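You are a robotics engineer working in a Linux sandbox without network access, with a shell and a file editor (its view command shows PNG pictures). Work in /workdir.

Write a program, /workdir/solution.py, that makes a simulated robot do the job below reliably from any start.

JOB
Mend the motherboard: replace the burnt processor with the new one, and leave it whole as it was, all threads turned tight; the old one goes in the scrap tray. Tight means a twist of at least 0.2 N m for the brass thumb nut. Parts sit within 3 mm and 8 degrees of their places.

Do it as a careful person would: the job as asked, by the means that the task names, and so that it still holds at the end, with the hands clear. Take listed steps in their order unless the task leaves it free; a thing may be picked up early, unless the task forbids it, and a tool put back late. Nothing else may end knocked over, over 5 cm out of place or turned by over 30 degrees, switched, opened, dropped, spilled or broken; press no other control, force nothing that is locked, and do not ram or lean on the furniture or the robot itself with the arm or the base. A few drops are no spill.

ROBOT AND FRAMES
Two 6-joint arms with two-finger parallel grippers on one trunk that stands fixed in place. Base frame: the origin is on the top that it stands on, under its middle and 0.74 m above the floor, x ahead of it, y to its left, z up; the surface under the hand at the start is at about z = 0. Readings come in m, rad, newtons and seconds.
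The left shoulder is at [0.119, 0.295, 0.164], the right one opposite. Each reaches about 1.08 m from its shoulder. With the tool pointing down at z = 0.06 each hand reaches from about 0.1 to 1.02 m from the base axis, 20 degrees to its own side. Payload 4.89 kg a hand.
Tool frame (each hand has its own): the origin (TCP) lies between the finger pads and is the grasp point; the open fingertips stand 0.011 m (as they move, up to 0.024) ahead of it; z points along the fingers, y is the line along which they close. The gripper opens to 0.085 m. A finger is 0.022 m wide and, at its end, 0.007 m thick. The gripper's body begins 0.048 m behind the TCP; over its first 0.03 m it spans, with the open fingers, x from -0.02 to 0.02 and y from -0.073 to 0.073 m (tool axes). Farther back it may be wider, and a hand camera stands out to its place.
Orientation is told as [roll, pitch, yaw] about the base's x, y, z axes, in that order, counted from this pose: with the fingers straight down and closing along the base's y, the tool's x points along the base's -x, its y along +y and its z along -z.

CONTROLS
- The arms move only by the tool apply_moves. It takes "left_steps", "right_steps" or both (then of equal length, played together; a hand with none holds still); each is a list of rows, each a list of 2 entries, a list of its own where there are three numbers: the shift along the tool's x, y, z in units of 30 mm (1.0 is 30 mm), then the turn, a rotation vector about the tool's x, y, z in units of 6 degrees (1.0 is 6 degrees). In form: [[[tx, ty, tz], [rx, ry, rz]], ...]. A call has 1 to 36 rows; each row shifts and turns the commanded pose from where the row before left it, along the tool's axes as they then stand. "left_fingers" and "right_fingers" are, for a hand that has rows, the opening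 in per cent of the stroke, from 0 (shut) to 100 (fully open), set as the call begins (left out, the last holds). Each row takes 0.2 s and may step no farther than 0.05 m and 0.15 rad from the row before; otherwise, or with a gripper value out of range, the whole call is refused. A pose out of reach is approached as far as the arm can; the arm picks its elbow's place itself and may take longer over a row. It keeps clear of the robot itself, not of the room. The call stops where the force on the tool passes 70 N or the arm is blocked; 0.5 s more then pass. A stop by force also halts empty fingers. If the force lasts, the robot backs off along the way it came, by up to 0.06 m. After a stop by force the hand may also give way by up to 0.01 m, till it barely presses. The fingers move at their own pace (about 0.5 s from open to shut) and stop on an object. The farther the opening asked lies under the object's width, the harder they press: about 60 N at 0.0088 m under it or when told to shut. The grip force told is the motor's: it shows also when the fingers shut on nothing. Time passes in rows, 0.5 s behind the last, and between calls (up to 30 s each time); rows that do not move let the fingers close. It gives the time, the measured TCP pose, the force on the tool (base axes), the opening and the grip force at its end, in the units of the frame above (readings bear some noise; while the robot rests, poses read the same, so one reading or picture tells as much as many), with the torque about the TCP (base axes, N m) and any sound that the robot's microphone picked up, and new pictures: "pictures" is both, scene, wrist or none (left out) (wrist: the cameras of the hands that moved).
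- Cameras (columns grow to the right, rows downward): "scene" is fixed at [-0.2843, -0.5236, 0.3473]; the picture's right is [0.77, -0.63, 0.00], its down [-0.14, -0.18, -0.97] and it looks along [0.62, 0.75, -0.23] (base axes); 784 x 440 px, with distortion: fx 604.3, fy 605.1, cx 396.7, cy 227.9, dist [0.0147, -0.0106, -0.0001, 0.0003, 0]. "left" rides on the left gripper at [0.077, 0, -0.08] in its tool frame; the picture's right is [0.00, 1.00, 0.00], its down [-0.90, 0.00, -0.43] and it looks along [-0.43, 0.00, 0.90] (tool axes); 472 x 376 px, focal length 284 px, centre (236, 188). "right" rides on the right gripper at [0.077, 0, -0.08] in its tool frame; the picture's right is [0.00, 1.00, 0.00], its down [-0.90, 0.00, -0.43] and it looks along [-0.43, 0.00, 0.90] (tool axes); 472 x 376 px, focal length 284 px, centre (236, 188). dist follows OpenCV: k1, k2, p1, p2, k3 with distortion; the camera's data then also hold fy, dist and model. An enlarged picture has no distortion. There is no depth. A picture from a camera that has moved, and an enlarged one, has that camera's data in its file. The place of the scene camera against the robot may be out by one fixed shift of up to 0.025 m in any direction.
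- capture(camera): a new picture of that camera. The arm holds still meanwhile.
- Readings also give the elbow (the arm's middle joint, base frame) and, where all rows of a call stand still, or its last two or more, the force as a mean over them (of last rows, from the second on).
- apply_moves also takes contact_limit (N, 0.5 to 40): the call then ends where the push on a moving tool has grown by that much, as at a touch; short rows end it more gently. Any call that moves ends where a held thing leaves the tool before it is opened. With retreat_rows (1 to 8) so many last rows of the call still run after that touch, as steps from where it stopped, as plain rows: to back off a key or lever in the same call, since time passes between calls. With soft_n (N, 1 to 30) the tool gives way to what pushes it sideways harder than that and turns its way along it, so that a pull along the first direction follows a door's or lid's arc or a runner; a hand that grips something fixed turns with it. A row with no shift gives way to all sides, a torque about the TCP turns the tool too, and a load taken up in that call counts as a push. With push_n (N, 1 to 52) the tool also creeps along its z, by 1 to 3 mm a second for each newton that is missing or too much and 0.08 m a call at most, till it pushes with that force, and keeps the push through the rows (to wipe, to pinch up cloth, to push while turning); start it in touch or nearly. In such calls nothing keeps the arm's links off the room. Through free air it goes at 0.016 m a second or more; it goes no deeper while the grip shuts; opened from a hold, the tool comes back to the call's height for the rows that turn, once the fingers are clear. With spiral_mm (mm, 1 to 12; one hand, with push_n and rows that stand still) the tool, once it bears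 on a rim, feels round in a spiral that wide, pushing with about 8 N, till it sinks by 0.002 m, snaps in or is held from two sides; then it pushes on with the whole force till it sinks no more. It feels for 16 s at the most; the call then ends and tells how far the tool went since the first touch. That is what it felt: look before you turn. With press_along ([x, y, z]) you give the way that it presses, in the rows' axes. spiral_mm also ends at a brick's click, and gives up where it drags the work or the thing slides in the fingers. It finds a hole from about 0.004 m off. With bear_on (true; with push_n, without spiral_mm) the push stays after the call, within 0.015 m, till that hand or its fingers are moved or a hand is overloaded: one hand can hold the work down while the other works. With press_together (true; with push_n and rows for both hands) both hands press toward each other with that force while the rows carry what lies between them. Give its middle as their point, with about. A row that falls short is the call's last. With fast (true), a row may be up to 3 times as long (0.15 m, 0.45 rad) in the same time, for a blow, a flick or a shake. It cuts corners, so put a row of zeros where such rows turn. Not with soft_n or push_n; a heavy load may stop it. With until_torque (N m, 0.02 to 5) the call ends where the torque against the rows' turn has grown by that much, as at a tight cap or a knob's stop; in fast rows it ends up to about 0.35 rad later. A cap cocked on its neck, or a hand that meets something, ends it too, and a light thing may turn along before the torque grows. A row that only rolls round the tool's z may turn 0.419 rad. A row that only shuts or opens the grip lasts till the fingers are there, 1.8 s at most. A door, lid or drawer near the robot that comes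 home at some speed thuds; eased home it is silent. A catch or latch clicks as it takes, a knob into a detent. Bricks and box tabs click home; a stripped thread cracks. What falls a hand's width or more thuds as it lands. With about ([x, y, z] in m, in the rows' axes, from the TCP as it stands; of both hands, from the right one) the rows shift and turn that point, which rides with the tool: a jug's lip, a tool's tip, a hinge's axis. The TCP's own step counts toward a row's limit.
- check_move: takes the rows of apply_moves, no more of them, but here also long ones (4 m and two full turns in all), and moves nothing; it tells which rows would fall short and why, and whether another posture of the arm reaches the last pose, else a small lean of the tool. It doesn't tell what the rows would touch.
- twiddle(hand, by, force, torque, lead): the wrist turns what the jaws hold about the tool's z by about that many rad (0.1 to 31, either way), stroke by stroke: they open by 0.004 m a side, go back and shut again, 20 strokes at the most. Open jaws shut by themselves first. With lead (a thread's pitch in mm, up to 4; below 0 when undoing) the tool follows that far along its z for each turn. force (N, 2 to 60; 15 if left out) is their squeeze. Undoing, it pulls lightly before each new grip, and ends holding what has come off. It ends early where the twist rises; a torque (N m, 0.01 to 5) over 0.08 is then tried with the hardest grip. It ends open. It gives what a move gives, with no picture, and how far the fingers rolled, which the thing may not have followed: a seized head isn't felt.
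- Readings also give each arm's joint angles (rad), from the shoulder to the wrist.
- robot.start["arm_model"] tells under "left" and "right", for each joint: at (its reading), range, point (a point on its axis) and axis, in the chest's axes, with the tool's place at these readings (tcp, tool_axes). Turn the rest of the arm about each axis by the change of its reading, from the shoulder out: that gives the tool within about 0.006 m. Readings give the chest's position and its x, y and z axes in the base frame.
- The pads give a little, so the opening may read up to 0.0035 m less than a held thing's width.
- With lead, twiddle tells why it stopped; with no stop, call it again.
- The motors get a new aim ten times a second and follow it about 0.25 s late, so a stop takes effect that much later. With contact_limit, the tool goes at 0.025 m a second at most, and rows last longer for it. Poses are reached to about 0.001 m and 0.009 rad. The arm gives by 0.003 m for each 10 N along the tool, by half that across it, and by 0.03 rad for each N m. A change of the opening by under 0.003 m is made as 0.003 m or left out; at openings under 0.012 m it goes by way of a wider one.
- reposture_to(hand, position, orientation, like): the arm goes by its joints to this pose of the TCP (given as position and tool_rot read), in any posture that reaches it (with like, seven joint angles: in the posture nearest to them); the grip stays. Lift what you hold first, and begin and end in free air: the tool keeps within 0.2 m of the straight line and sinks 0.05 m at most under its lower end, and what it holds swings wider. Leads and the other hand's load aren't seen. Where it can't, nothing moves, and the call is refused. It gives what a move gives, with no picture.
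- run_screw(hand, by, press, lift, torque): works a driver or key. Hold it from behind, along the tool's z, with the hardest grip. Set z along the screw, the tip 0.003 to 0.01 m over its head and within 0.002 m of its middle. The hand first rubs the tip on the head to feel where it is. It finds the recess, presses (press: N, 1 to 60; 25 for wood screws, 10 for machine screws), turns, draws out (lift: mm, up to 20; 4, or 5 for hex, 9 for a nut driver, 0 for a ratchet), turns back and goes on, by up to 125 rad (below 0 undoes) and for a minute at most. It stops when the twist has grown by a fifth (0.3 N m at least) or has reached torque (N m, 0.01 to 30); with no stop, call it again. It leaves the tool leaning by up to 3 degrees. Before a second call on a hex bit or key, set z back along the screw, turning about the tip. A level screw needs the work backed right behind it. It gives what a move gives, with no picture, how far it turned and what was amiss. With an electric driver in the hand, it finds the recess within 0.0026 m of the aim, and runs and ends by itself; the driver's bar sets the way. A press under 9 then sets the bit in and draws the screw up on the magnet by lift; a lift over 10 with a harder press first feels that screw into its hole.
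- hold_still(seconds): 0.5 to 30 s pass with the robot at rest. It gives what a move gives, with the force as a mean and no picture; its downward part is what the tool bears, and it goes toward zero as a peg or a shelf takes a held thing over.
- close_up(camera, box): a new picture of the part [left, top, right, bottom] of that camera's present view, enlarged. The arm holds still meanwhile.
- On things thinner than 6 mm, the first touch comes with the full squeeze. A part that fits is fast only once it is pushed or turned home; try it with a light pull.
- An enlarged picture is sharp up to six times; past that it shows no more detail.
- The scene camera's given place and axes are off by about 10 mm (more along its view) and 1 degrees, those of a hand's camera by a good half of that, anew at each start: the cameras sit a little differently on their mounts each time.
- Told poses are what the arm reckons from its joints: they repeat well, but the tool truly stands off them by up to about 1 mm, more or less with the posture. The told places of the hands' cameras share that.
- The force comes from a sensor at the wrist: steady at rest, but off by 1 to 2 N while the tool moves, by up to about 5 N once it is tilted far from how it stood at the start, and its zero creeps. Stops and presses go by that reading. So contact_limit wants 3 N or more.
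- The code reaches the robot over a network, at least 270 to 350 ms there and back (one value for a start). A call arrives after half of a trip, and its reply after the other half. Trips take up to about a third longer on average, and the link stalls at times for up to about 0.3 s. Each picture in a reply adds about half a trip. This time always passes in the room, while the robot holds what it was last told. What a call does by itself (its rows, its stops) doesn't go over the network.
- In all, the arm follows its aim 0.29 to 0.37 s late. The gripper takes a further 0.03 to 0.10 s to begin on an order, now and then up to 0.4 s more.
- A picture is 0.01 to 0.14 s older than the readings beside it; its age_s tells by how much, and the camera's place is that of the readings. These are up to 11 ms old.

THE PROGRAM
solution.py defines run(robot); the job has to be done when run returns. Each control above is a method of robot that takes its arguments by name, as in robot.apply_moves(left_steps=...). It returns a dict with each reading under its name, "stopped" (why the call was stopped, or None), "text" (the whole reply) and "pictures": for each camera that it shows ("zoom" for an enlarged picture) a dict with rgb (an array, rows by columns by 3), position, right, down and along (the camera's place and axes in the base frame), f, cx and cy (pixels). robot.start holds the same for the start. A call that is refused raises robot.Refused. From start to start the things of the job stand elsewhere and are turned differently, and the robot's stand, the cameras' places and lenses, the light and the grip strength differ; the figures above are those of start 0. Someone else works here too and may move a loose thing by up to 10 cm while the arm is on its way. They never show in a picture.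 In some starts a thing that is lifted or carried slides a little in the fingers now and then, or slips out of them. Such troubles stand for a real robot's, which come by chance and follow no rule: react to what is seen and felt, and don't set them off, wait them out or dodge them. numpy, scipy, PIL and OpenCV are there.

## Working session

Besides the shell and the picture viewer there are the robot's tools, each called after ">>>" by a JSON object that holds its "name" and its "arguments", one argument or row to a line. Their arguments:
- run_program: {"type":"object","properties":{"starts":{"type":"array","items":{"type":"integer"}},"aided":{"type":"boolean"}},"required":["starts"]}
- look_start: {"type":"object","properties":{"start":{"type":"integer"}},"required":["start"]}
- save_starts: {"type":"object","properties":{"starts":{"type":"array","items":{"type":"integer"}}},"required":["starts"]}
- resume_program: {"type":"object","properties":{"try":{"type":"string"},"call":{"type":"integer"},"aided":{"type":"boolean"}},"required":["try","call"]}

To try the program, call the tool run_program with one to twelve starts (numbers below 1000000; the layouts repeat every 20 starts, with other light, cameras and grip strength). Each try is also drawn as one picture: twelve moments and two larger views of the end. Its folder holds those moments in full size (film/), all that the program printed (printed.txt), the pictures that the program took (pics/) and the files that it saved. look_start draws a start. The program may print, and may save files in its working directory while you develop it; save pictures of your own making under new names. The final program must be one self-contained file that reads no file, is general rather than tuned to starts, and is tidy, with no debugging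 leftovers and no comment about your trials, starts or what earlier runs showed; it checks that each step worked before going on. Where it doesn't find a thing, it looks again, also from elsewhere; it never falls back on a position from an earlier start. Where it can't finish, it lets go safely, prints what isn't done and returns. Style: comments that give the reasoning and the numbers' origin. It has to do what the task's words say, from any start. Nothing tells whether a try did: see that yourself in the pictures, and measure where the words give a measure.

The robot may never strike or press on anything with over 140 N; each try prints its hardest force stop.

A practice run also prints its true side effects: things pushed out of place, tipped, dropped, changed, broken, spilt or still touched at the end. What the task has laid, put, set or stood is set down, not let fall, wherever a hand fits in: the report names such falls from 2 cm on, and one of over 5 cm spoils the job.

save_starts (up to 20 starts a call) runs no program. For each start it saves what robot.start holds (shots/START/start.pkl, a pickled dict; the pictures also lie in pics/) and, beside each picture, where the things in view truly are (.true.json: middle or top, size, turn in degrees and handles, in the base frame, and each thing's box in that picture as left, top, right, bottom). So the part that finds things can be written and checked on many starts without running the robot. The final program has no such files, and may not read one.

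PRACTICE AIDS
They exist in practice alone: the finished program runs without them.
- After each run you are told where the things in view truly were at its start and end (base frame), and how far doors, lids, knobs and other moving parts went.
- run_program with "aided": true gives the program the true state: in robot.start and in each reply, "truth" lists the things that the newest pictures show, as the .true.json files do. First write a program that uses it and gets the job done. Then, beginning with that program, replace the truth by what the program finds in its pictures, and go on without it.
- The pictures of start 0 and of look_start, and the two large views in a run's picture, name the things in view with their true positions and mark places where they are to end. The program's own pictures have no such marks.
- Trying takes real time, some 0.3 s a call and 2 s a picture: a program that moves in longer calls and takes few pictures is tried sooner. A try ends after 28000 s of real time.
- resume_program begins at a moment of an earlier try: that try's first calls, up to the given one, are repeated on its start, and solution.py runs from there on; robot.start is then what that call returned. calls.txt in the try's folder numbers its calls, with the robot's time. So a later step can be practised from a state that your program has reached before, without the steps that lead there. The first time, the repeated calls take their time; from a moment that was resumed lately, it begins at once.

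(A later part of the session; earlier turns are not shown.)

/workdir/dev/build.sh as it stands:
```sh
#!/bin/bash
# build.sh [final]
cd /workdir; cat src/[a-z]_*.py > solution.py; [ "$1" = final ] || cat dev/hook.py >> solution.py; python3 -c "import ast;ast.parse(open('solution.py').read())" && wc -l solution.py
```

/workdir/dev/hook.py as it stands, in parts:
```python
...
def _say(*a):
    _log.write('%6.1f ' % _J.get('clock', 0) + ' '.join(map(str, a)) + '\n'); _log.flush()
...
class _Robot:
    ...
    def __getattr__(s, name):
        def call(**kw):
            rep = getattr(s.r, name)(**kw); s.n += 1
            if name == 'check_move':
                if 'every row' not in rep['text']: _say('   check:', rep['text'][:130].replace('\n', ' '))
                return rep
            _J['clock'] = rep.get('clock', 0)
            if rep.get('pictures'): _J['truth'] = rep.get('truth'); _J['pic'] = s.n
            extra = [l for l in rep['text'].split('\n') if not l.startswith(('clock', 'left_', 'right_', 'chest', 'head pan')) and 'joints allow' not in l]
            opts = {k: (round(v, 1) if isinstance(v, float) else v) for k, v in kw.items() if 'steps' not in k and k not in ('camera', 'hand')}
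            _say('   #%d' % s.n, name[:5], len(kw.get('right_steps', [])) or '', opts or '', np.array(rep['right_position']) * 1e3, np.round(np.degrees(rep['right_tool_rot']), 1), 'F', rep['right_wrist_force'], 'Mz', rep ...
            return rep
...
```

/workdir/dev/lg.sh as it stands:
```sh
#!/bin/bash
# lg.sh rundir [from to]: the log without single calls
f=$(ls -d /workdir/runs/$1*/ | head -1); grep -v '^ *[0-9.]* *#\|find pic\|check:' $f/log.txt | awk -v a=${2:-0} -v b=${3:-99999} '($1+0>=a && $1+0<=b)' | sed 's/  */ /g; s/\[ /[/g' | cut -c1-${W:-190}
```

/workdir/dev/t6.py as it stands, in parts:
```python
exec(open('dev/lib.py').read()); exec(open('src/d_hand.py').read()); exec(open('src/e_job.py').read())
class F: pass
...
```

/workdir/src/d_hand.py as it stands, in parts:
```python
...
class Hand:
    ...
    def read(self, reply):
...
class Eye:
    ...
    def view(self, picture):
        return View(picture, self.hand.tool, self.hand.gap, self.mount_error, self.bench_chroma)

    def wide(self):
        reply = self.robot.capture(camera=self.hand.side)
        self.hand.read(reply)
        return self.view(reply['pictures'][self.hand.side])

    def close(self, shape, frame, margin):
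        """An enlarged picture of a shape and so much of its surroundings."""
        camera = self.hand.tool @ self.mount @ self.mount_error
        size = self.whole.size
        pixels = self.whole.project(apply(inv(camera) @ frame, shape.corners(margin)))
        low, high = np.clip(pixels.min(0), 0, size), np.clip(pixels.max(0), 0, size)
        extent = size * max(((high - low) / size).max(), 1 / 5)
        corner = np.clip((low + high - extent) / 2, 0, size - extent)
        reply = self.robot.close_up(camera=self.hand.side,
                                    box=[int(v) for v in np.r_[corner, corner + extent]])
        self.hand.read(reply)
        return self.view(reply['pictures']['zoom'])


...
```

```bash
cd /workdir && head -c 29000 src/e_job.py
```

```text
# ---------------------------------------------------------------------------- the job

class Thing:
    """Something on the bench, and where it is believed to be."""

    def __init__(self, name, shape, period):
        self.name, self.shape = name, shape
        self.period = period        # the turn after which it looks the same; 0 if it is round
        self.frame = None


class Part(Thing):
    """A thing that is carried. It is gripped across its x."""

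    def __init__(self, name, shape, period, width, tips, opening, seat_y, seat_z, entry):
        super().__init__(name, shape, period)
        self.width = width * MM
        self.tips = tips * MM           # height of the fingertips over its foot
        self.opening = opening * MM     # of the fingers going down round it
        self.in_board = shift(0, seat_y * MM, seat_z * MM)
        self.entry = entry * MM         # this far over its seat it is clear of studs or guides
        self.seat = None
        self.grip = None                # its pose in the tool's frame
        self.gripped_shape = None


STUD_TOP = 94
PITCH = 1 * MM              # of the studs' thread
THREAD = 6.2 * MM           # a nut comes free this far over its seat
TIGHT = 0.3                 # N m; the job asks for 0.2, and the sensor is good to 0.03
LIGHT_GRIP, HARD_GRIP = 5 * MM, 10 * MM     # asked under the width: about 35 N and 60 N
OVER_COOLER, OVER_BENCH, OVER_LEAFLET = 0.11, 0.05, 0.3     # heights that clear them
ROOM = 0.13                 # the camera stands out 0.1 m from the TCP
INNER_REACH = 0.26          # an upright tool gets no nearer than 0.24 m to the arm's axis
SURVEY = ((0.42, -0.52), (0.3, -0.22), (0.28, 0.0))
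FURTHER_SURVEY = ((0.3, 0.15), (0.5, -0.2), (0.2, -0.1), (0.35, -0.7))


class Job:
    def __init__(self, robot):
        self.robot = robot
        self.hand, self.idle_hand = Hand(robot, 'right'), Hand(robot, 'left')
        self.eye = Eye(robot, self.hand)
        self.bench = Bench()
        half, full = np.pi, 2 * np.pi
        self.board = Thing('board', board_shape(), full)
        self.tray = Thing('scrap tray', tray_shape(), half)
        self.pad = Thing('pad', pad_shape(), half / 2)
        # name, shape, period, width, fingertip height, opening, seat y and z, entry height
        self.fan = Part('fan', fan_shape(), half, 55, 3, 72, 0, 68, 13)
        self.nuts = [Part(f'{name} thumb nut', nut_shape(), 0, 25.6, 4, 38, y, 65, 29)
                     for name, y in (('first', -STUD_Y), ('second', STUD_Y))]
        self.bar = Part('clamp bar', bar_shape(), half, 14, 4.5, 30, 0, 55, 39)
        self.sink = Part('heat sink', sink_shape(), half, 50, 12, 66, 0, 31.4, 10)
        self.old = Part('burnt processor', processor_shape('brown'), full, 40, 0.8, 52, 0, 26, 8)
        self.new = Part('new processor', processor_shape('grey'), full, 40, 0.3, 52, 0, 26, 8)
        self.parts = [self.fan, *self.nuts, self.bar, self.sink, self.old, self.new]

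    def steps(self):
        """The job as (what it achieves, function, arguments)."""
        cooler = [self.fan, *self.nuts, self.bar, self.sink]
        steps = [('the board, tray and new processor found', self.survey)]
        steps += [(f'the {part.name} taken off', self.take_off, part) for part in cooler]
        steps += [('the burnt processor laid in the scrap tray', self.scrap)]
        steps += [(f'the {part.name} put on', self.put_on, part)
                  for part in (self.new, self.sink, self.bar)]
        steps += [(f'the {nut.name} screwed on', self.screw_on, nut) for nut in self.nuts]
        steps += [('the thumb nuts turned tight', self.tighten)]
        steps += [('the fan pushed on', self.put_on, self.fan)]
        return steps

    # ------------------------------------------------------------------------ finding things

    def survey(self):
        """Map the bench from over the leaflet's top, then calibrate the camera on the board."""
        self.idle_hand.rise(0.42)
        self.idle_hand.move(upright(0.45, 0.2, 0.5, 0))    # high and ahead: clear of the work
        self.hand.rise(0.4)
        views, things = [], (self.board, self.tray, self.pad)
        for k, place in enumerate(SURVEY + FURTHER_SURVEY):
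            self.hand.move(upright(*place, 0.4, 90 * DEG), gap=0.085)
            views.append(self.eye.wide())
            if k + 1 >= len(SURVEY):
                self.learn_bench_colour(views)
                if all([self.spot(thing, views) for thing in things]):
                    break
        else:
            missing = [thing.name for thing in things if thing.frame is None]
            raise Trouble('cannot see the ' + ' or the '.join(missing))
        views += self.calibrate()
        for view in views:
            view.camera = view.told @ self.eye.mount_error
            self.bench.add(view)
        for thing in (self.tray, self.pad):         # once more, with the camera's true place
            thing.frame = find(views[:k + 1], thing.shape, thing.frame, (0.024, 0.024, 0),
                               (0, 0, 5 * DEG), 4 * MM, RESTING, count=1).frame
        self.bench.finish(things)
        for part in self.parts:
            part.seat = part.frame = self.board.frame @ part.in_board
        self.new.frame = self.pad.frame @ shift(z=16 * MM)      # on the pad's pedestal

    def learn_bench_colour(self, views):
        """The bench is what most of the survey pictures show."""
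        if self.eye.bench_chroma is None:
            samples = np.concatenate([chroma(view.rgb[:250:4, ::4]).reshape(-1, 2) for view in views])
            mode = np.median(samples, axis=0)
            for _ in range(5):
                mode = samples[np.linalg.norm(samples - mode, axis=1) < 0.12].mean(0)
            self.eye.bench_chroma = mode
            for view in views:
                view.bench_chroma = mode

    def glimpses(self, thing, view, height, count):
        """The fits anywhere in a wide view that have the thing's colours."""
        eye = view.camera[:3, 3]
        middle = eye + view.camera[:3, 2] * (height - eye[2]) / view.camera[2, 2]
        reach = 0.7 * eye[2]
        fits = find_all([view], thing.shape, shift(*middle), (reach, reach, 0), (0, 0, thing.period / 2),
                        max(thing.shape.radius / 12, 4 * MM), RESTING, count=count)
        return [fit for fit in fits if fit.colour > 0.55]

    def spot(self, thing, views):
        """Find a large thing in the survey views."""
        if thing.frame is None:
            fits = [fit for view in views for fit in self.glimpses(thing, view, 0, 2) if fit.met > 0.4]
            if fits:
                thing.frame = max(fits, key=merit).frame
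        return thing.frame is not None

    def calibrate(self):
        """Find the board and the error of the camera's told place together. Views from four
        sides separate the two, shifted views fix the yaw, near and leaning ones the rest."""
        shape, rough = self.board.shape, self.board.frame
        self.hand.move(upright(rough[0, 3], rough[1, 3], 0.4, 90 * DEG))
        views, sightings = [], []
        for yaw, aside, height, lean in ((90, 0, 0.25, 0), (180, 0.05, 0.19, 0), (180, -0.05, 0.19, 0),
                                         (90, 0, 0.2, 25), (90, 0, 0.125, 0), (0, 0.05, 0.19, 0),
                                         (0, -0.05, 0.19, 0), (-90, 0, 0.2, 0), (-90, 0, 0.125, 0)):
            goal = rough @ upright(0, aside, height, yaw * DEG) @ turn(y=lean * DEG)
            if not self.hand.can_reach(goal):
                continue
            self.hand.move(goal)
            view = self.eye.wide()
            views.append(view)
            fit = find([view], shape, rough, (0.03, 0.03, 0.021), (0, 0, 4 * DEG), 3 * MM, LOOSE, count=2)
            if fit.met > 0.55:
                seen, pixels, _ = view.outline(shape, fit.frame)
                sightings.append((view, shape.points[seen][::3], pixels[::3]))
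        if len(sightings) < 4:
            raise Trouble('cannot make out the board')
        # The mount is good to about 8 mm and 0.6 degrees; the board lies level on the bench.
        spread = np.array([8 * MM] * 3 + [0.6 * DEG] * 3
                          + [0.03, 0.03, 1 * MM, 0.1 * DEG, 0.1 * DEG, 5 * DEG])
        level = shift(*rough[:2, 3]) @ turn(z=yaw_of(rough))

        def misfit(x):
            x = x * spread
            errors = [(view.project(apply(inv(view.told @ twist(x[:6])) @ level @ twist(x[6:]), points))
                       - pixels).ravel() / 1.5 for view, points, pixels in sightings]
            return np.r_[np.concatenate(errors), x / spread]

        x = optimize.least_squares(misfit, np.zeros(12), loss='soft_l1').x * spread
        self.eye.mount_error = twist(x[:6])
        self.board.frame = level @ twist(x[6:] * [1, 1, 1, 0, 0, 1])
        return views

    def sight(self, thing, guess):
        """Look closely from above whether the thing lies about there, and note its pose."""
        hover = self.hover_over(thing, guess)
        if hover is None or not self.travel(hover, None if self.hand.load else 0.085):
            return False
        view = self.eye.close(thing.shape, guess, 15 * MM)
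        fit = find([view], thing.shape, guess, (0.02, 0.02, 0), (0, 0, thing.period / 2),
                   thing.shape.radius / 16 + 0.5 * MM, RESTING)
        if fit.met < 0.55 or fit.colour < 0.45:
            return False
        thing.frame = fit.frame
        return True

    def locate(self, thing):
        """Make sure of a thing's pose, searching farther and farther if it is not where it was."""
        if self.sight(thing, thing.frame):
            return
        print(f'The {thing.name} is not where it was; looking for it.')
        tried = []
        for lookout in self.lookouts(thing.frame):
            if not self.hand.can_reach(lookout) or not self.travel(lookout):
                continue
            view = self.eye.wide()
            heights = {0, 16 * MM} if thing is self.new else {0}
            guesses = [guess for height in heights for guess in self.glimpses(thing, view, height, 3)]
            for frame, _, _ in sorted(guesses, key=merit, reverse=True):
                if (self.bench.room(frame[:2, 3]) > 0.04
                        and not any(np.abs(frame - other)[:3, 3].max() < 0.01 for other in tried)
                        and not self.is_twin(thing, frame)):
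                    tried.append(frame)
                    if self.sight(thing, frame):
                        return
        raise Trouble(f'cannot find the {thing.name}')

    def is_twin(self, thing, frame):
        """Whether this is the place of the other nut."""
        return thing in self.nuts and any(
            distance(nut.frame, frame) < 0.02 for nut in self.nuts if nut is not thing)

    def lookouts(self, near):
        """Poses for wide views of the bench, the nearest first."""
        places = lattice(np.arange(0.1, 0.7, 0.05), np.arange(-0.8, 0.5, 0.05))
        usable = (self.bench.room(places) > ROOM - 0.02) & self.within_reach(places)
        chosen = []
        for place in sorted(places[usable], key=lambda place: np.linalg.norm(place - near[:2, 3])):
            if all(np.linalg.norm(place - other) > 0.14 for other in chosen):
                chosen.append(place)
        for yaw in (90, 0):
            for place in chosen:
                yield upright(*place, 0.25, yaw * DEG)

    # ------------------------------------------------------------------------ getting about

    def within_reach(self, places):
        reach = np.linalg.norm(places[..., :2] - self.hand.base, axis=-1)
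        return (reach > INNER_REACH + 0.02) & (reach < 0.75)

    def route(self, a, b):
        """The shortest way with one bend that is no tighter than it must be, as points 4 cm apart,
        and by how much it falls short of room even so."""
        bends = np.r_[[(a + b) / 2], self.bench.cells[::7, :2]]
        shares = np.linspace(0, 1, 16)[:, None, None]
        ways = np.r_[a + shares * (bends - a), bends + shares * (b - bends)]
        room, reach = self.bench.room(ways), np.linalg.norm(ways - self.hand.base, axis=2)
        lack = np.maximum(min(ROOM, room[0, 0], room[-1, 0]) - room.min(0), 0)
        cramp = np.maximum(min(INNER_REACH, reach[0, 0], reach[-1, 0]) - reach.min(0), 0)
        length = np.linalg.norm(bends - a, axis=1) + np.linalg.norm(bends - b, axis=1)
        best = np.argmin(length + 10 * np.maximum(lack - self.bench.CELL, 0) + 30 * cramp)
        legs = [np.linspace(p, q, int(np.linalg.norm(q - p) / 0.04) + 2)[1:]
                for p, q in ((a, bends[best]), (bends[best], b))]
        return np.r_[[a], legs[0], legs[1]], lack[best]

    def hang(self):
        """How far the fingertips or the load reach down from the TCP."""
        part, tool = self.hand.load, self.hand.tool
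        if part is None:
            return tip_lead(0)
        return max(tip_lead(0), tool[2, 3] - apply(tool @ part.grip, part.shape.corners())[:, 2].min())

    def safe_height(self, places):
        """The lowest TCP height for moving sideways."""
        near_cooler = np.linalg.norm(places - self.board.frame[:2, 3], axis=-1) < 0.14
        return np.where(near_cooler, OVER_COOLER, OVER_BENCH) + self.hang()

    def travel(self, goal, gap=None):
        """Go to a pose round tall things and over low ones."""
        start = self.hand.tool[:3, 3]
        way, lack = self.route(start[:2], goal[:2, 3])
        heights = self.safe_height(way) if lack < 0.04 else np.full(len(way), OVER_LEAFLET + self.hang())
        heights[[0, -1]] = np.maximum(heights[[0, -1]], [start[2], goal[2, 3]])
        gone = np.r_[0, np.cumsum(np.linalg.norm(np.diff(way, axis=0), axis=1))]
        heights = (heights - np.abs(gone - gone[:, None])).max(1)       # ramps of 45 degrees
        shares = gone / gone[-1] if gone[-1] > MM else np.linspace(0, 1, len(way))
        if gap is not None and start[2] < heights[0] - MM:
            self.hand.rise(heights[0])                  # open the fingers only in free air
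        places = np.r_[np.c_[way, heights], [goal[:3, 3]]]
        return self.hand.follow(self.hand.through(places, np.r_[shares, 1], goal), gap)

    def raised(self, tool):
        """The pose over this one from which its surroundings are in good view."""
        return shift(z=max(0.07, self.safe_height(tool[:2, 3]) - tool[2, 3])) @ tool

    def grasps(self, part, frame):
        """Tool poses that grip a part lying at frame, the best first. Close to the arm's own
        base the tool has to lean; that is about the closing line, so the pads stay flat."""
        if part.period:
            yaws = (90, -90)
        else:
            frame, yaws = shift(*frame[:3, 3]), (90, 0, 180, -90, 45, 135, -45, -135)
        for lean, yaw in product((0, -15, 15, -24, 24), yaws):
            tips = part.tips + 11 * MM * np.sin(abs(lean) * DEG) * (frame[2, 3] < 10 * MM)
            yield (frame @ upright(0, 0, tips, yaw * DEG) @ turn(y=lean * DEG)
                   @ shift(z=-tip_lead(part.width)))

    def grasp_for(self, part, frame):
        return next((tool for tool in self.grasps(part, frame)
                     if self.hand.can_reach(self.raised(tool), tool)), None)

    def hover_over(self, thing, frame):
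        """A pose to look at a thing from; for a part it lies straight over the grasp."""
        if isinstance(thing, Part):
            grasp = self.grasp_for(thing, frame)
            if grasp is not None:
                return self.raised(grasp)
        outward = frame[:2, 3] - self.hand.base
        reach = np.linalg.norm(outward)
        place = self.hand.base + outward * max(1, (INNER_REACH + 0.01) / reach)
        hovers = (upright(*place, 0.15, yaw * DEG) for yaw in (90, 0, 180, -90))
        return next((hover for hover in hovers if self.hand.can_reach(hover)), None)

    # ------------------------------------------------------------------------ holding things

    def close_on(self, part, squeeze):
        """Shut the fingers. True if they stop at the part's width."""
        self.hand.set_gap(part.width - squeeze)
        return -3.2 * MM < self.hand.gap - part.width < 2 * MM

    def note_grip(self, part, height):
        """Measure a part that has just been gripped and still rests at a known height."""
        hand = self.hand
        guess = shift(z=height - part.frame[2, 3]) @ part.frame
        view = self.eye.close(part.shape, guess, 8 * MM)
        fit = find([view], part.shape, guess, (4 * MM, 4 * MM, 0), (0, 0, 3 * DEG * bool(part.period)),
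                   1 * MM, RESTING)
        if fit.met < 0.45:
            return False
        part.grip = inv(hand.tool) @ fit.frame
        part.gripped_shape = as_seen(view, part.shape, fit.frame)
        hand.load = part
        return True

    def pick(self, part):
        """Find a part, grip it and lift it clear."""
        hand = self.hand
        for _ in range(5):
            self.locate(part)
            grasp = self.grasp_for(part, part.frame)
            if grasp is None:
                raise Trouble(f'cannot reach the {part.name}')
            hover = self.raised(grasp)
            self.travel(hover, part.opening)
            hand.move(shift(z=0.03) @ grasp)
            if (hand.move(grasp, step=5 * MM, contact_limit=5)
                    and self.close_on(part, HARD_GRIP if part is self.fan else LIGHT_GRIP)
                    and self.note_grip(part, part.frame[2, 3])):
                # Slowly at first: the fan's sleeves let go with a jerk, at up to 40 N.
                hand.move(shift(z=0.03) @ grasp, step=5 * MM)
                hand.move(hover)
                return
            hand.release(part.opening)
            hand.rise(hover[2, 3])
        raise Trouble(f'cannot grip the {part.name}')

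    def check_grip(self, part):
        """Look at the held part, which may have slid or swung between the pads.
        Gives its pose, or None if it cannot be made out."""
        tool = self.hand.tool
        expected, axes, shape = tool @ part.grip, tool[:3, :3], part.gripped_shape
        view = self.eye.close(shape, expected, 8 * MM)
        expected = view.tool @ part.grip
        fit = refine([view], shape, expected, axes, HELD)
        slid = find([view], shape, expected, (15 * MM, 0, 15 * MM), (0, 24 * DEG, 0), 1.5 * MM, HELD,
                    axes, count=6)
        if merit(slid) > merit(fit) + 0.03:
            fit = slid
        if fit.met < 0.5:
            return None
        part.grip = inv(view.tool) @ fit.frame
        return fit.frame

    def tool_for(self, part, frame):
        """The tool pose that puts the held part at frame. A nut's own turn does not matter."""
        return frame @ inv(part.grip)

    def lower(self, part, frame, clear):
        """Bring the held part down from clear above frame till it bears, and look where it is."""
        hand, goal = self.hand, self.tool_for(part, frame)
        hand.move(shift(z=clear + 3 * MM) @ goal, step=0.02)
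        hand.move(shift(z=clear) @ goal)
        hand.settle(shift(z=clear) @ goal)
        # The arm gives 0.3 mm a newton and stops 0.3 s late: 2 mm rows overshoot by under 10 N.
        hand.move(shift(z=-1.2 * MM) @ goal, step=2 * MM, contact_limit=5)

    def let_go(self, part):
        part.frame = self.hand.tool @ part.grip
        part.frame = shift(*part.frame[:3, 3]) @ turn(z=yaw_of(part.frame))
        self.hand.release(part.opening)
        self.hand.move(shift(z=0.02) @ self.hand.tool, step=0.01)
        self.hand.rise(self.safe_height(self.hand.tool[:2, 3]))

    def set_down(self, part, frame):
        """Carry the held part to a level place and stand it there."""
        above = self.raised(self.tool_for(part, frame))
        self.travel(shift(z=-0.02) @ above)
        self.check_grip(part)
        self.lower(part, frame, 5 * MM)
        self.let_go(part)
        part.frame[2, 3] = frame[2, 3]

    def free_place(self, part):
        """The nearest bare place to the board that has room for a part and the fingers."""
        def radius(thing):
            return max(thing.shape.radius, thing.opening / 2 + 0.02)

        cells = self.bench.cells
        taken = np.any([self.bench.under(thing.shape, thing.frame, 0.015)
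                        for thing in (self.board, self.tray, self.pad)], axis=0)
        usable = self.bench.distance_from(taken) > radius(part)
        for other in self.parts:
            if other is not part:
                usable &= (np.linalg.norm(cells[:, :2] - other.frame[:2, 3], axis=1)
                           > radius(part) + radius(other) + 0.01)
        from_board = np.linalg.norm(cells[:, :2] - self.board.frame[:2, 3], axis=1)
        usable &= self.bench.bare & (self.bench.clearance > ROOM) & self.within_reach(cells)
        usable &= from_board > 0.19         # the camera, low beside the hand, must clear the studs
        while usable.any():
            place = cells[np.argmin(np.where(usable, from_board, np.inf))]
            frame = shift(*place[:2], self.board.frame[2, 3]) @ turn(z=yaw_of(self.hand.tool @ part.grip))
            tool = self.tool_for(part, frame)
            if self.hand.can_reach(self.raised(tool), tool):
                return frame
            usable &= np.linalg.norm(cells - place, axis=1) > 0.04
        raise Trouble(f'no room to put the {part.name} down')

    def persist(self, part, attempt):
        """Repeat an attempt with a part till it has worked; a dropped part is picked up again."""
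        for _ in range(6):
            try:
                if attempt():
                    return
            except Dropped:
                print(f'The {part.name} has slipped out of the fingers.')
                part.frame = shift(*(self.hand.tool @ part.grip)[:2, 3], 0)
                self.hand.rise(self.safe_height(self.hand.tool[:2, 3]))
        raise Trouble(f'the {part.name} does not get to its place')

    # ------------------------------------------------------------------------ taking apart

    def take_off(self, part):
        def attempt():
            if part in self.nuts and distance(part.frame, part.seat) < 4 * MM:
                self.unscrew(part)
            else:
                self.pick(part)
            self.set_down(part, self.free_place(part))
            return self.sight(part, part.frame)

        self.persist(part, attempt)

    def over_nut(self, nut, height):
        """The tool, turned as it is now, at the grip of a nut that is so high over its seat."""
        x, y, z = nut.seat[:3, 3]
        return upright(x, y, z + height + nut.tips + tip_lead(nut.width), yaw_of(self.hand.tool @ DOWN))

    def reach_round(self, nut, height):
        """Bring the open fingers down round a nut on its stud."""
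        hand = self.hand
        x, y = nut.seat[:2, 3]
        self.travel(upright(x, y, 0.14, 90 * DEG), nut.opening)
        hand.move(self.over_nut(nut, height + 0.02))
        if not hand.move(self.over_nut(nut, height), step=5 * MM, contact_limit=5):
            raise Trouble(f'something is in the way of the {nut.name}')

    def regrip(self, nut, height, wrist, squeeze):
        """Let go of a nut, turn the wrist to that angle and grip the nut again."""
        hand = self.hand
        hand.release(nut.opening)
        hand.roll(wrist - hand.wrist)
        hand.settle(self.over_nut(nut, height))
        free = hand.force[2]
        if not self.close_on(nut, squeeze):
            raise Trouble(f'the {nut.name} is not on its stud')
        return free

    def unscrew(self, nut):
        """Turn a nut up in strokes of the wrist's whole range till it can be lifted off."""
        hand, stroke = self.hand, 2 * WRIST_RANGE
        climb = stroke / (2 * np.pi) * PITCH
        height = nut.frame[2, 3] - nut.seat[2, 3]
        self.reach_round(nut, height)
        for k in range(14):
            free = self.regrip(nut, height, WRIST_RANGE, LIGHT_GRIP if k else HARD_GRIP)
            hand.roll(-stroke, -climb)
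            height = min(height + climb, THREAD + 0.5 * MM)
            if height < THREAD - 0.5 * MM:
                continue
            # A nut that the thread still holds pulls back with about 7 N when raised by 3 mm.
            hand.play([[[0, 0, -0.1], [0, 0, 0]], STILL, STILL])
            if hand.force[2] > free - 3.5:
                break
            hand.move(self.over_nut(nut, height))
        else:
            raise Trouble(f'the {nut.name} does not come off')
        hand.move(self.over_nut(nut, height))
        self.regrip(nut, THREAD, hand.wrist_at(upright(*hand.tool[:3, 3], 90 * DEG)), LIGHT_GRIP)
        nut.frame = shift(z=THREAD) @ nut.seat
        if not self.note_grip(nut, nut.frame[2, 3]):
            raise Trouble(f'cannot make out the {nut.name}')
        hand.move(self.over_nut(nut, nut.entry + 5 * MM), step=5 * MM)

    def places_in_tray(self):
        """Poses for the burnt processor in the tray, the middle first. Off the middle the fingers
        (41 mm to either side at the rim's height) still clear the walls, 62 and 52 mm out."""
        for lean, (along_grip, across), quarter in product(
                (0, 12, -12, 20, -20), [(0, 0), *product((-1, 1), repeat=2)], range(4)):
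            inner = (62, 52) if quarter % 2 == 0 else (52, 62)
            yield (self.tray.frame @ turn(z=quarter * np.pi / 2)
                   @ shift(along_grip * (inner[0] - 44) * MM, across * (inner[1] - 28) * MM,
                           (4 + 20 * np.sin(abs(lean) * DEG)) * MM) @ turn(x=lean * DEG))

    def scrap(self):
        old, hand = self.old, self.hand

        def in_tray():
            x, y, _ = apply(inv(self.tray.frame), old.frame[:3, 3])
            return abs(x) < 45 * MM and abs(y) < 35 * MM

        def attempt():
            self.pick(old)
            self.locate(self.tray)
            for frame in self.places_in_tray():
                tool = self.tool_for(old, frame)
                if abs(hand.wrist_at(tool) - hand.wrist) < 2.4 and hand.can_reach(self.raised(tool), tool):
                    break
            else:
                raise Trouble('cannot reach the scrap tray')
            self.set_down(old, frame)
            old.frame[2, 3] = self.tray.frame[2, 3] + 4 * MM
            self.locate(self.tray)
            return self.sight(old, old.frame) and in_tray()

        self.persist(old, attempt)

    # ------------------------------------------------------------------------ putting together

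    def offer(self, part, target):
        """Bring the held part into its guides or onto its studs. True once it is down at target."""
        hand = self.hand
        clear = part.entry - (target[2, 3] - part.seat[2, 3]) + 2 * MM
        self.travel(shift(z=clear + 8 * MM) @ self.tool_for(part, target))
        for _ in range(4):
            if self.check_grip(part) is None:
                return False
            self.lower(part, target, clear)
            now = self.check_grip(part)
            if now is not None and now[2, 3] - target[2, 3] > clear - 6 * MM:
                hand.play([STILL] * 2, push_n=6, spiral_mm=3)       # it bears on a rim: feel round
                now = self.check_grip(part)
            if part is self.fan and now is not None and distance(now, target) < 2 * MM:
                now = self.push_home(part)
            if now is not None and now[2, 3] - target[2, 3] < 1.3 * MM and distance(now, target) < 2.5 * MM:
                return True
            hand.move(shift(z=clear + 8 * MM) @ self.tool_for(part, target), step=5 * MM)
        return False

    def push_home(self, part):
        """A push fit takes up to 45 N."""
        for force in (25, 40, 52):
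            self.hand.play([STILL] * 8, push_n=force)
            now = self.check_grip(part)
            if now is not None and now[2, 3] - part.seat[2, 3] < 0.8 * MM:
                break
        return now

    def put_on(self, part):
        def attempt():
            self.pick(part)
            target = part.seat
            if not part.period:     # a nut slides down the stud as far as the thread's start
                target = shift(z=THREAD) @ part.seat
            if not self.offer(part, target):
                self.set_down(part, self.free_place(part))
                return False
            if not part.period:
                part.frame = target
                self.hand.release(part.opening)
                return True
            self.let_go(part)
            return self.sight(part, part.seat) and distance(part.frame, part.seat) < 2 * MM

        self.persist(part, attempt)

    def nut_height(self, nut, guess):
        """How high a nut on its stud is over its seat, seen from the side by the camera."""
        frame = shift(z=guess) @ nut.seat
        view = self.eye.close(nut.shape, frame, 6 * MM)
        spread = np.array([0.15 * MM, 0.15 * MM, 5 * MM, 0.3 * DEG, 0.3 * DEG, 0.1 * DEG])
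        fit = find([view], nut.shape, frame, (0, 0, 8 * MM), (0, 0, 0), 0.5 * MM, spread)
        return fit.frame[2, 3] - nut.se
```

```bash
cd /workdir && tail -c +29001 src/e_job.py
```

```text
at[2, 3] if fit.met > 0.4 else guess

    def screw_on(self, nut):
        """Run a nut down to just over the bar. Tightened alone, it would tip the bar up."""
        hand, height = self.hand, THREAD
        self.put_on(nut)
        for _ in range(14):
            height = self.nut_height(nut, height)
            if height < 0.6 * MM:
                break
            stroke = min(2 * WRIST_RANGE, (height - 0.3 * MM) / PITCH * 2 * np.pi)
            drop = stroke / (2 * np.pi) * PITCH
            self.regrip(nut, height, -WRIST_RANGE, LIGHT_GRIP)
            hand.play([[[0, 0, 1 * MM / 0.03], [0, 0, 0]]])         # 3 N, so that the thread catches
            hand.roll(stroke, drop, until_torque=0.15)
            hand.release(nut.opening)
            height -= drop
        else:
            raise Trouble(f'the {nut.name} does not run down its thread')
        nut.frame = shift(z=height) @ nut.seat
        hand.rise(0.14)

    def tighten(self):
        """Each nut loads the other through the bar, so the first is gone over again."""
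        hand = self.hand
        for nut in (*self.nuts, self.nuts[0]):
            self.reach_round(nut, 0)
            hand.settle(self.over_nut(nut, 0))
            for _ in range(3):
                hand.read(self.robot.twiddle(hand=hand.side, by=2 * np.pi, force=30, torque=TIGHT,
                                             lead=PITCH / MM))
                if 'torque asked for' in hand.reply['text']:
                    break
            else:
                raise Trouble(f'the {nut.name} does not come tight')
            hand.release(nut.opening)
            hand.rise(0.14)

    def withdraw(self):
        """Put down what is held and take the hand away."""
        hand = self.hand
        try:
            if hand.load:
                self.set_down(hand.load, self.free_place(hand.load))
        except (Trouble, Dropped):
            pass
        if not hand.load:
            hand.rise(0.2)
            hand.rise(0.32, gap=0.085)


def run(robot):
    job = Job(robot)
    steps = job.steps()
    try:
        while steps:
            _, function, *arguments = steps[0]
            function(*arguments)
            steps.pop(0)
        print('The motherboard is mended.')
    except (Trouble, robot.Refused) as reason:
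        print(f'Stopped: {reason}. Not done: ' + '; '.join(step[0] for step in steps) + '.')
    job.withdraw()
```

```bash
cd /workdir && python3 - <<'E'
import re
p='src/d_hand.py'; s=open(p).read()
s=s.replace("""        reply = self.robot.capture(camera=self.hand.side)
        self.hand.read(reply)
        return self.view(reply['pictures'][self.hand.side])""","""        return self.view(self.robot.capture(camera=self.hand.side)['pictures'][self.hand.side])""")
s=s.replace("""                                    box=[int(v) for v in np.r_[corner, corner + extent]])
        self.hand.read(reply)
""","""                                    box=[int(v) for v in np.r_[corner, corner + extent]])
""")
open(p,'w').write(s)
p='dev/hook.py'; s=open(p).read()
s=s.replace("""            _J['clock'] = rep.get('clock', 0)
            if rep.get('pictures'): _J['truth'] = rep.get('truth'); _J['pic'] = s.n
""","""            _J['clock'] = rep.get('clock', _J.get('clock', 0))
            if rep.get('pictures'): _J['truth'] = rep.get('truth'); _J['pic'] = s.n
            if 'right_position' not in rep:
                _say('   #%d' % s.n, name, kw.get('box', ''), '' if _J.get('k') else list(rep)); _J['k'] = 1
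                return rep
""")
open(p,'w').write(s)
E
dev/build.sh; ls runs | tail -5; head -20 runs/013_start4/calls.txt; ls runs/012_start0/pics | head
```

```text
1502 solution.py
012_start4
012_start5
012_start7
012_start9
013_start4
1 1.6 s apply_moves
2 3.9 s apply_moves
3 5.4 s apply_moves
4 8.9 s apply_moves
5 9.2 s capture
000_left.json
000_left.png
000_right.json
000_right.png
000_scene.json
000_scene.png
006_right.json
006_right.png
008_right.json
008_right.png
```

>>> {"name": "run_program", "arguments": {
  "starts": [4],
  "aided": true
}}

```text
start 4: the program ran to its end; ended at 1047 s after 643 calls; force stops 0; side effects: none; picture: runs/014_start4/film.png
truly, at the start (base frame, m): new processor middle [0.063, -0.121, 0.019], turned -81.0 degrees; heat sink middle [0.165, 0.05, 0.044], turned -90.0 degrees; clamp bar middle [0.165, 0.05, 0.06], turned -90.0 degrees; brass thumb nut middle [0.165, 0.1, 0.073], turned -90.0 degrees; brass thumb nut middle [0.165, 0.0, 0.073], turned -90.0 degrees; cooling fan middle [0.165, 0.05, 0.083], turned -90.0 degrees; scrap tray inside top [0.25, -0.22, 0.004], turned -90.0 degrees; cooler leaflet middle [0.454, 0.13, 0.133], turned -86.0 degrees
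truly, at the end (base frame, m): heat sink middle [0.165, 0.049, 0.045], turned -90.0 degrees; clamp bar middle [0.165, 0.049, 0.061], turned -90.0 degrees; brass thumb nut middle [0.165, 0.1, 0.076], turned 84.0 degrees; brass thumb nut middle [0.165, 0.0, 0.072], turned 64.0 degrees; cooling fan middle [0.18, 0.24, 0.015], turned -90.0 degrees; burnt processor middle [0.25, -0.22, 0.007], turned -179.0 degrees; scrap tray inside top [0.25, -0.22, 0.004], turned -90.0 degrees; cooler leaflet middle [0.454, 0.13, 0.133], turned -86.0 degrees; pink pad middle [0.063, -0.121, 0.008], turned -81.0 degrees
1042 Stopped: the second thumb nut does not run down its thread. Not done: the second thumb nut screwed on; the thu
```

```bash
cd /workdir && dev/lg.sh 014
```

```text
 0.0 SURVEY 
 14.8 CALIBRATE 
 69.8 CAL [8.8 7.7 -0.6][-0.1 -0.1 0. ] [164.9 50.2 -0.4][0. 0. 0.1]
 69.8 TAKE_OFF fan
 69.8 PICK fan
 69.8 LOCATE fan
 79.0 SIGHT fan True [165. 50.2 67.6][-0. 0. 0.3] T [165 50 83] y-90.0 t0
 86.8 GRIP fan [165. 50.5 67.5][-0.1 0. 0.2] in tool [0.6 0.1 23.1] T [165 50 83] y-90.0 t0
 91.3 FREE_PLACE fan
 91.3 PLACE [180. 240. -0.4][0. 0. 0.2]
 91.3 SET_DOWN fan
 94.3 HELD fan change [0.2 -0.2 -0.1][0. -0.1 0. ] middle [180.4 239.3 64.3][0.1 -0.2 0.1] T [180 239 65] y-90.0 t0
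 107.7 SIGHT fan True [180.2 240.1 -0.5][-0.1 -0. 0.1] T [180 240 15] y-90.0 t0
 107.7 TAKE_OFF first thumb nut
 107.7 UNSCREW first thumb nut
 229.9 GRIP first thumb nut [165.1 0.8 70.8][0. -0. 0.1] in tool [-1.4 0.1 28.4] T [165 100 73] y-90.0 t0 [165 0 79] y61.0 t0
 232.8 FREE_PLACE first thumb nut
 232.8 PLACE [350. -210. -0.4][0. 0. 0.1]
 232.8 SET_DOWN first thumb nut
 236.4 HELD first thumb nut change [-0.1 0.3 0.1][-0.1 -0. -0. ] middle [350.6 -209.4 57.1][0.1 -0.1 0.1] T [165 100 73] y-90.0 t0 [351 -210 58] y61.0 t0
 254.2 SIGHT first thumb nut True [350.6 -210.8 -0.3][0. -0. 0.1] T [165 100 73] y-90.0 t0 [351 -211 8] y61.0 t0
 254.2 TAKE_OFF second thumb nut
 254.2 UNSCREW second thumb nut
 371.3 GRIP second thumb nut [164.8 100.4 70.9][0.1 0. 0.1] in tool [-0.8 -0.2 28.2] T [165 100 79] y72.0 t0 [351 -211 8] y61.0 t0
 374.3 FREE_PLACE second thumb nut
 374.3 PLACE [440. -220. -0.4][0. 0. 0.1]
 374.3 SET_DOWN second thumb nut
 378.9 HELD second thumb nut change [-0.5 0.3 0.4][0. -0. 0.] middle [439.2 -219.6 56.6][0.1 -0. 0.1] T [439 -220 57] y72.0 t0 [351 -211 8] y61.0 t0
 396.1 SIGHT second thumb nut True [441. -220. -0.3][0. -0. 0.1] T [441 -220 8] y72.0 t0 [351 -211 8] y61.0 t0
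 396.1 TAKE_OFF clamp bar
 396.1 PICK clamp bar
 396.1 LOCATE clamp bar
 400.5 SIGHT clamp bar True [165. 50.5 54.7][0. 0. 0.1] T [165 50 60] y-90.0 t0
 408.6 GRIP clamp bar [165.1 50.4 54.9][0.2 0. 0.1] in tool [-0.1 -0.1 28.5] T [165 50 60] y-90.0 t0
 413.1 FREE_PLACE clamp bar
 413.1 PLACE [370. -320. -0.4][0. 0. 0.7]
 413.1 SET_DOWN clamp bar
 417.3 HELD clamp bar change [0.2 -0.5 0.4][-0.2 -0. -0.2] middle [369.4 -321. 54.8][-0.2 0. 0.5] T [369 -321 55] y-90.0 t0
 435.0 SIGHT clamp bar True [370.4 -320.4 -0.3][0. -0. 0.4] T [370 -320 5] y-90.0 t0
 435.0 TAKE_OFF heat sink
 435.0 PICK heat sink
 435.0 LOCATE heat sink
 439.8 SIGHT heat sink True [165.2 50.2 31.1][0. -0. 0.3] T [165 50 45] y-90.0 t0
 448.6 GRIP heat sink [164.9 50.2 31.3][0.1 0. 0.3] in tool [0.6 -0.3 33.7] T [165 50 44] y-90.0 t0
 453.0 FREE_PLACE heat sink
 453.0 PLACE [540. -250. -0.4][0. 0. 0.3]
 453.0 SET_DOWN heat sink
 457.9 HELD heat sink change [-0.2 0.3 0.2][0.1 0. 0.1] middle [538.4 -251.2 60.3][0.2 0. -0.1] T [539 -251 60] y-90.0 t0
 475.5 SIGHT heat sink True [539.3 -250. -0.2][0. 0. 0.4] T [540 -250 13] y-90.0 t0
 475.5 SCRAP 
 475.5 PICK burnt processor
 475.5 LOCATE burnt processor
 480.9 SIGHT burnt processor True [165.3 50.2 25.6][-0. 0. 0.] T [165 50 29] y-90.0 t0
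 490.8 GRIP burnt processor [165.8 50.1 25.5][-0. -0. -1.2] in tool [0. -0.2 24.1] T [165 50 29] y-90.0 t0
 495.4 LOCATE scrap tray
 499.3 SIGHT scrap tray True [249.9 -220.2 0. ][0. 0.1 -90. ] T [250 -220 13] y-90.0 t0
 499.3 SET_DOWN burnt processor
 504.4 HELD burnt processor change [0.1 -0. 0.2][-0.6 -0.1 0.1] middle [249.4 -220.6 57.1][-0.4 0.5 -90. ] T [249 -220 57] y-179.0 t0
 518.2 LOCATE scrap tray
 524.2 SIGHT scrap tray True [249.9 -220. 0.1][0.1 0.1 -89.9] T [250 -220 13] y-90.0 t0
 529.2 SIGHT burnt processor True [249.5 -220.2 3.9][-0. 0. -89.3] T [250 -220 7] y-179.0 t0
 529.2 PUT_ON new processor
 529.2 PICK new processor
 529.2 LOCATE new processor
 535.1 SIGHT new processor True [63.2 -121.5 16. ][-0. -0. 9.3] T [63 -121 19] y-81.0 t0
 543.5 GRIP new processor [63.5 -121.5 15.9][-0. -0.1 8.9] in tool [0.6 -0.3 23.6] T [63 -121 19] y-81.0 t0
 547.8 OFFER new processor
 551.1 HELD new processor change [-0. 0.3 0.3][0. 0.1 0.2] middle [165.4 49.9 46.9][-0. -0.1 -0. ] T [165 50 47] y-90.0 t0
 561.0 HELD new processor change [-0.2 0.5 -0.5][-1.1 0. -0. ] middle [164.8 50.7 28.6][-1.1 -0.1 0. ] T [165 50 29] y-90.0 t0
 568.1 SIGHT new processor True [164.7 50.3 25.6][-0. -0. 0.4] T [165 50 29] y-90.0 t0
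 568.1 PUT_ON heat sink
 568.1 PICK heat sink
 568.1 LOCATE heat sink
 573.8 SIGHT heat sink True [539.4 -250. -0.1][0.1 0. 0.4] T [540 -250 13] y-90.0 t0
 582.4 GRIP heat sink [539. -249.7 -0.1][0.1 0. 0.6] in tool [-0.3 -0.2 33.4] T [539 -250 13] y-90.0 t0
 586.7 OFFER heat sink
 591.3 HELD heat sink change [-0.1 0.3 -0.1][0.4 0.1 -0. ] middle [166.4 51.3 62.5][0.3 -0.1 -0. ] T [166 51 63] y-90.0 t0
 601.4 HELD heat sink change [0.1 -0.2 0.1][-0.1 0. -0. ] middle [165.2 50. 44.6][-0.3 0. -0. ] T [165 50 45] y-90.0 t1
 609.0 SIGHT heat sink True [165.2 50.1 31.2][0.1 0. -0.1] T [165 50 45] y-90.0 t0
 609.0 PUT_ON clamp bar
 609.0 PICK clamp bar
 609.0 LOCATE clamp bar
 614.0 SIGHT clamp bar True [370.5 -320.3 -0.2][0.1 -0. 0.4] T [370 -320 5] y-90.0 t0
 622.3 GRIP clamp bar [371.3 -320.4 -0.2][0.1 -0. 0.5] in tool [-0.6 -0.3 28.2] T [371 -320 5] y-90.0 t0
 626.7 OFFER clamp bar
 630.6 HELD clamp bar change [0. -0.2 -0.1][0.1 0. -0. ] middle [164.7 50.4 108.4][0.1 -0.1 -0. ] T [164 51 109] y-90.0 t0
 643.3 HELD clamp bar change [-0.4 0.2 -0.6][0. 0. 0.1] middle [164.9 50.4 59.9][-0.1 -0.1 0.1] T [165 50 61] y-90.0 t0
 651.9 SIGHT clamp bar True [165. 50.6 54.8][0.1 0. 0.2] T [165 50 61] y-90.0 t0
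 651.9 SCREW_ON first thumb nut
 651.9 PUT_ON first thumb nut
 651.9 PICK first thumb nut
 651.9 LOCATE first thumb nut
 656.0 SIGHT first thumb nut True [350.6 -210.9 -0.3][0. -0. 0.1] T [441 -220 8] y72.0 t0 [351 -211 8] y61.0 t0
 664.8 GRIP first thumb nut [350.5 -210.9 -0.3][0.1 0. 0.1] in tool [0.1 0.4 28.9] T [441 -220 8] y72.0 t0 [351 -211 8] y61.0 t0
 669.0 OFFER first thumb nut
 672.1 HELD first thumb nut change [0.3 0.3 -0.1][0.4 -0.1 -0. ] middle [163.9 -0.7 110.5][0.6 -0.3 0.5] T [441 -220 8] y72.0 t0 [164 -1 111] y62.0 t0
 679.3 HELD first thumb nut change [-0.2 0.1 -0. ][0.2 -0.1 -0. ] middle [164.9 0.5 78.6][0.3 0.2 0.1] T [441 -220 8] y72.0 t0 [165 0 79] y61.0 t0
 681.4 NUT 6.97 T [441 -220 8] y72.0 t0 [165 0 79] y61.0 t0
 696.9 NUT 6.16 T [441 -220 8] y72.0 t0 [165 0 78] y88.0 t0
 714.2 NUT 5.25 T [441 -220 8] y72.0 t0 [165 0 77] y117.0 t0
 732.1 NUT 4.13 T [441 -220 8] y72.0 t0 [165 0 76] y146.0 t0
 749.5 NUT 3.10 T [441 -220 8] y72.0 t0 [165 0 75] y176.0 t0
 766.4 NUT 2.74 T [441 -220 8] y72.0 t0 [165 0 74] y-156.0 t0
 784.4 NUT 1.57 T [441 -220 8] y72.0 t0 [165 0 73] y-125.0 t0
 802.3 NUT 0.87 T [441 -220 8] y72.0 t0 [165 0 72] y-95.0 t0
 819.6 NUT -0.37 T [441 -220 8] y72.0 t0 [165 0 72] y63.0 t0
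 821.7 SCREW_ON second thumb nut
 821.7 PUT_ON second thumb nut
 821.7 PICK second thumb nut
 821.7 LOCATE second thumb nut
 825.6 SIGHT second thumb nut True [441.1 -220. -0.3][0.1 -0. 0.1] T [441 -220 8] y72.0 t0 [165 0 72] y63.0 t0
 833.9 GRIP second thumb nut [441.2 -219.9 -0.3][0.1 -0. 0.1] in tool [-0.3 -0.1 27.5] T [441 -221 8] y72.0 t0 [165 0 72] y63.0 t0
 838.3 OFFER second thumb nut
 842.4 HELD second thumb nut change [0.2 -0.2 0.1][0.2 -0. -0. ] middle [164.7 99.1 111.5][0.3 -0. 0.1] T [165 99 112] y72.0 t0 [165 0 72] y63.0 t0
 853.2 HELD second thumb nut change [-0.3 0.4 -0.4][0.4 -0. -0. ] middle [164.9 100.5 78.2][0.1 -0.2 0.1] T [165 100 79] y72.0 t0 [165 0 72] y63.0 t0
 855.2 NUT 6.69 T [165 100 79] y72.0 t0 [165 0 72] y63.0 t0
 871.6 NUT 5.73 T [165 100 78] y98.0 t0 [165 0 72] y63.0 t0
 888.7 NUT 4.94 T [165 100 77] y125.0 t0 [165 0 72] y63.0 t0
 905.9 NUT 4.28 T [165 100 76] y153.0 t0 [165 0 72] y63.0 t0
 921.1 NUT 4.15 T [165 100 76] y125.0 t0 [165 0 72] y63.0 t0
 931.7 NUT 4.01 T [165 100 76] y113.0 t0 [165 0 72] y64.0 t0
 944.4 NUT 4.12 T [165 100 76] y105.0 t0 [165 0 72] y64.0 t0
 956.9 NUT 4.04 T [165 100 76] y77.0 t0 [165 0 72] y64.0 t0
 969.3 NUT 4.09 T [165 100 76] y90.0 t0 [165 0 72] y64.0 t0
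 981.5 NUT 3.89 T [165 100 76] y88.0 t0 [165 0 72] y64.0 t0
 993.8 NUT 4.11 T [165 100 76] y83.0 t0 [165 0 72] y64.0 t0
1006.4 NUT 4.09 T [165 100 76] y75.0 t0 [165 0 72] y64.0 t0
1018.5 NUT 4.01 T [165 100 76] y91.0 t0 [165 0 72] y64.0 t0
1030.7 NUT 3.97 T [165 100 76] y89.0 t0 [165 0 72] y64.0 t0
1042.9 PRINT Stopped: the second thumb nut does not run down its thread. Not done: the second thumb nut screwed on; the thumb nuts turned tight; the fan pushed on.
1042.9 WITHDRAW 
```

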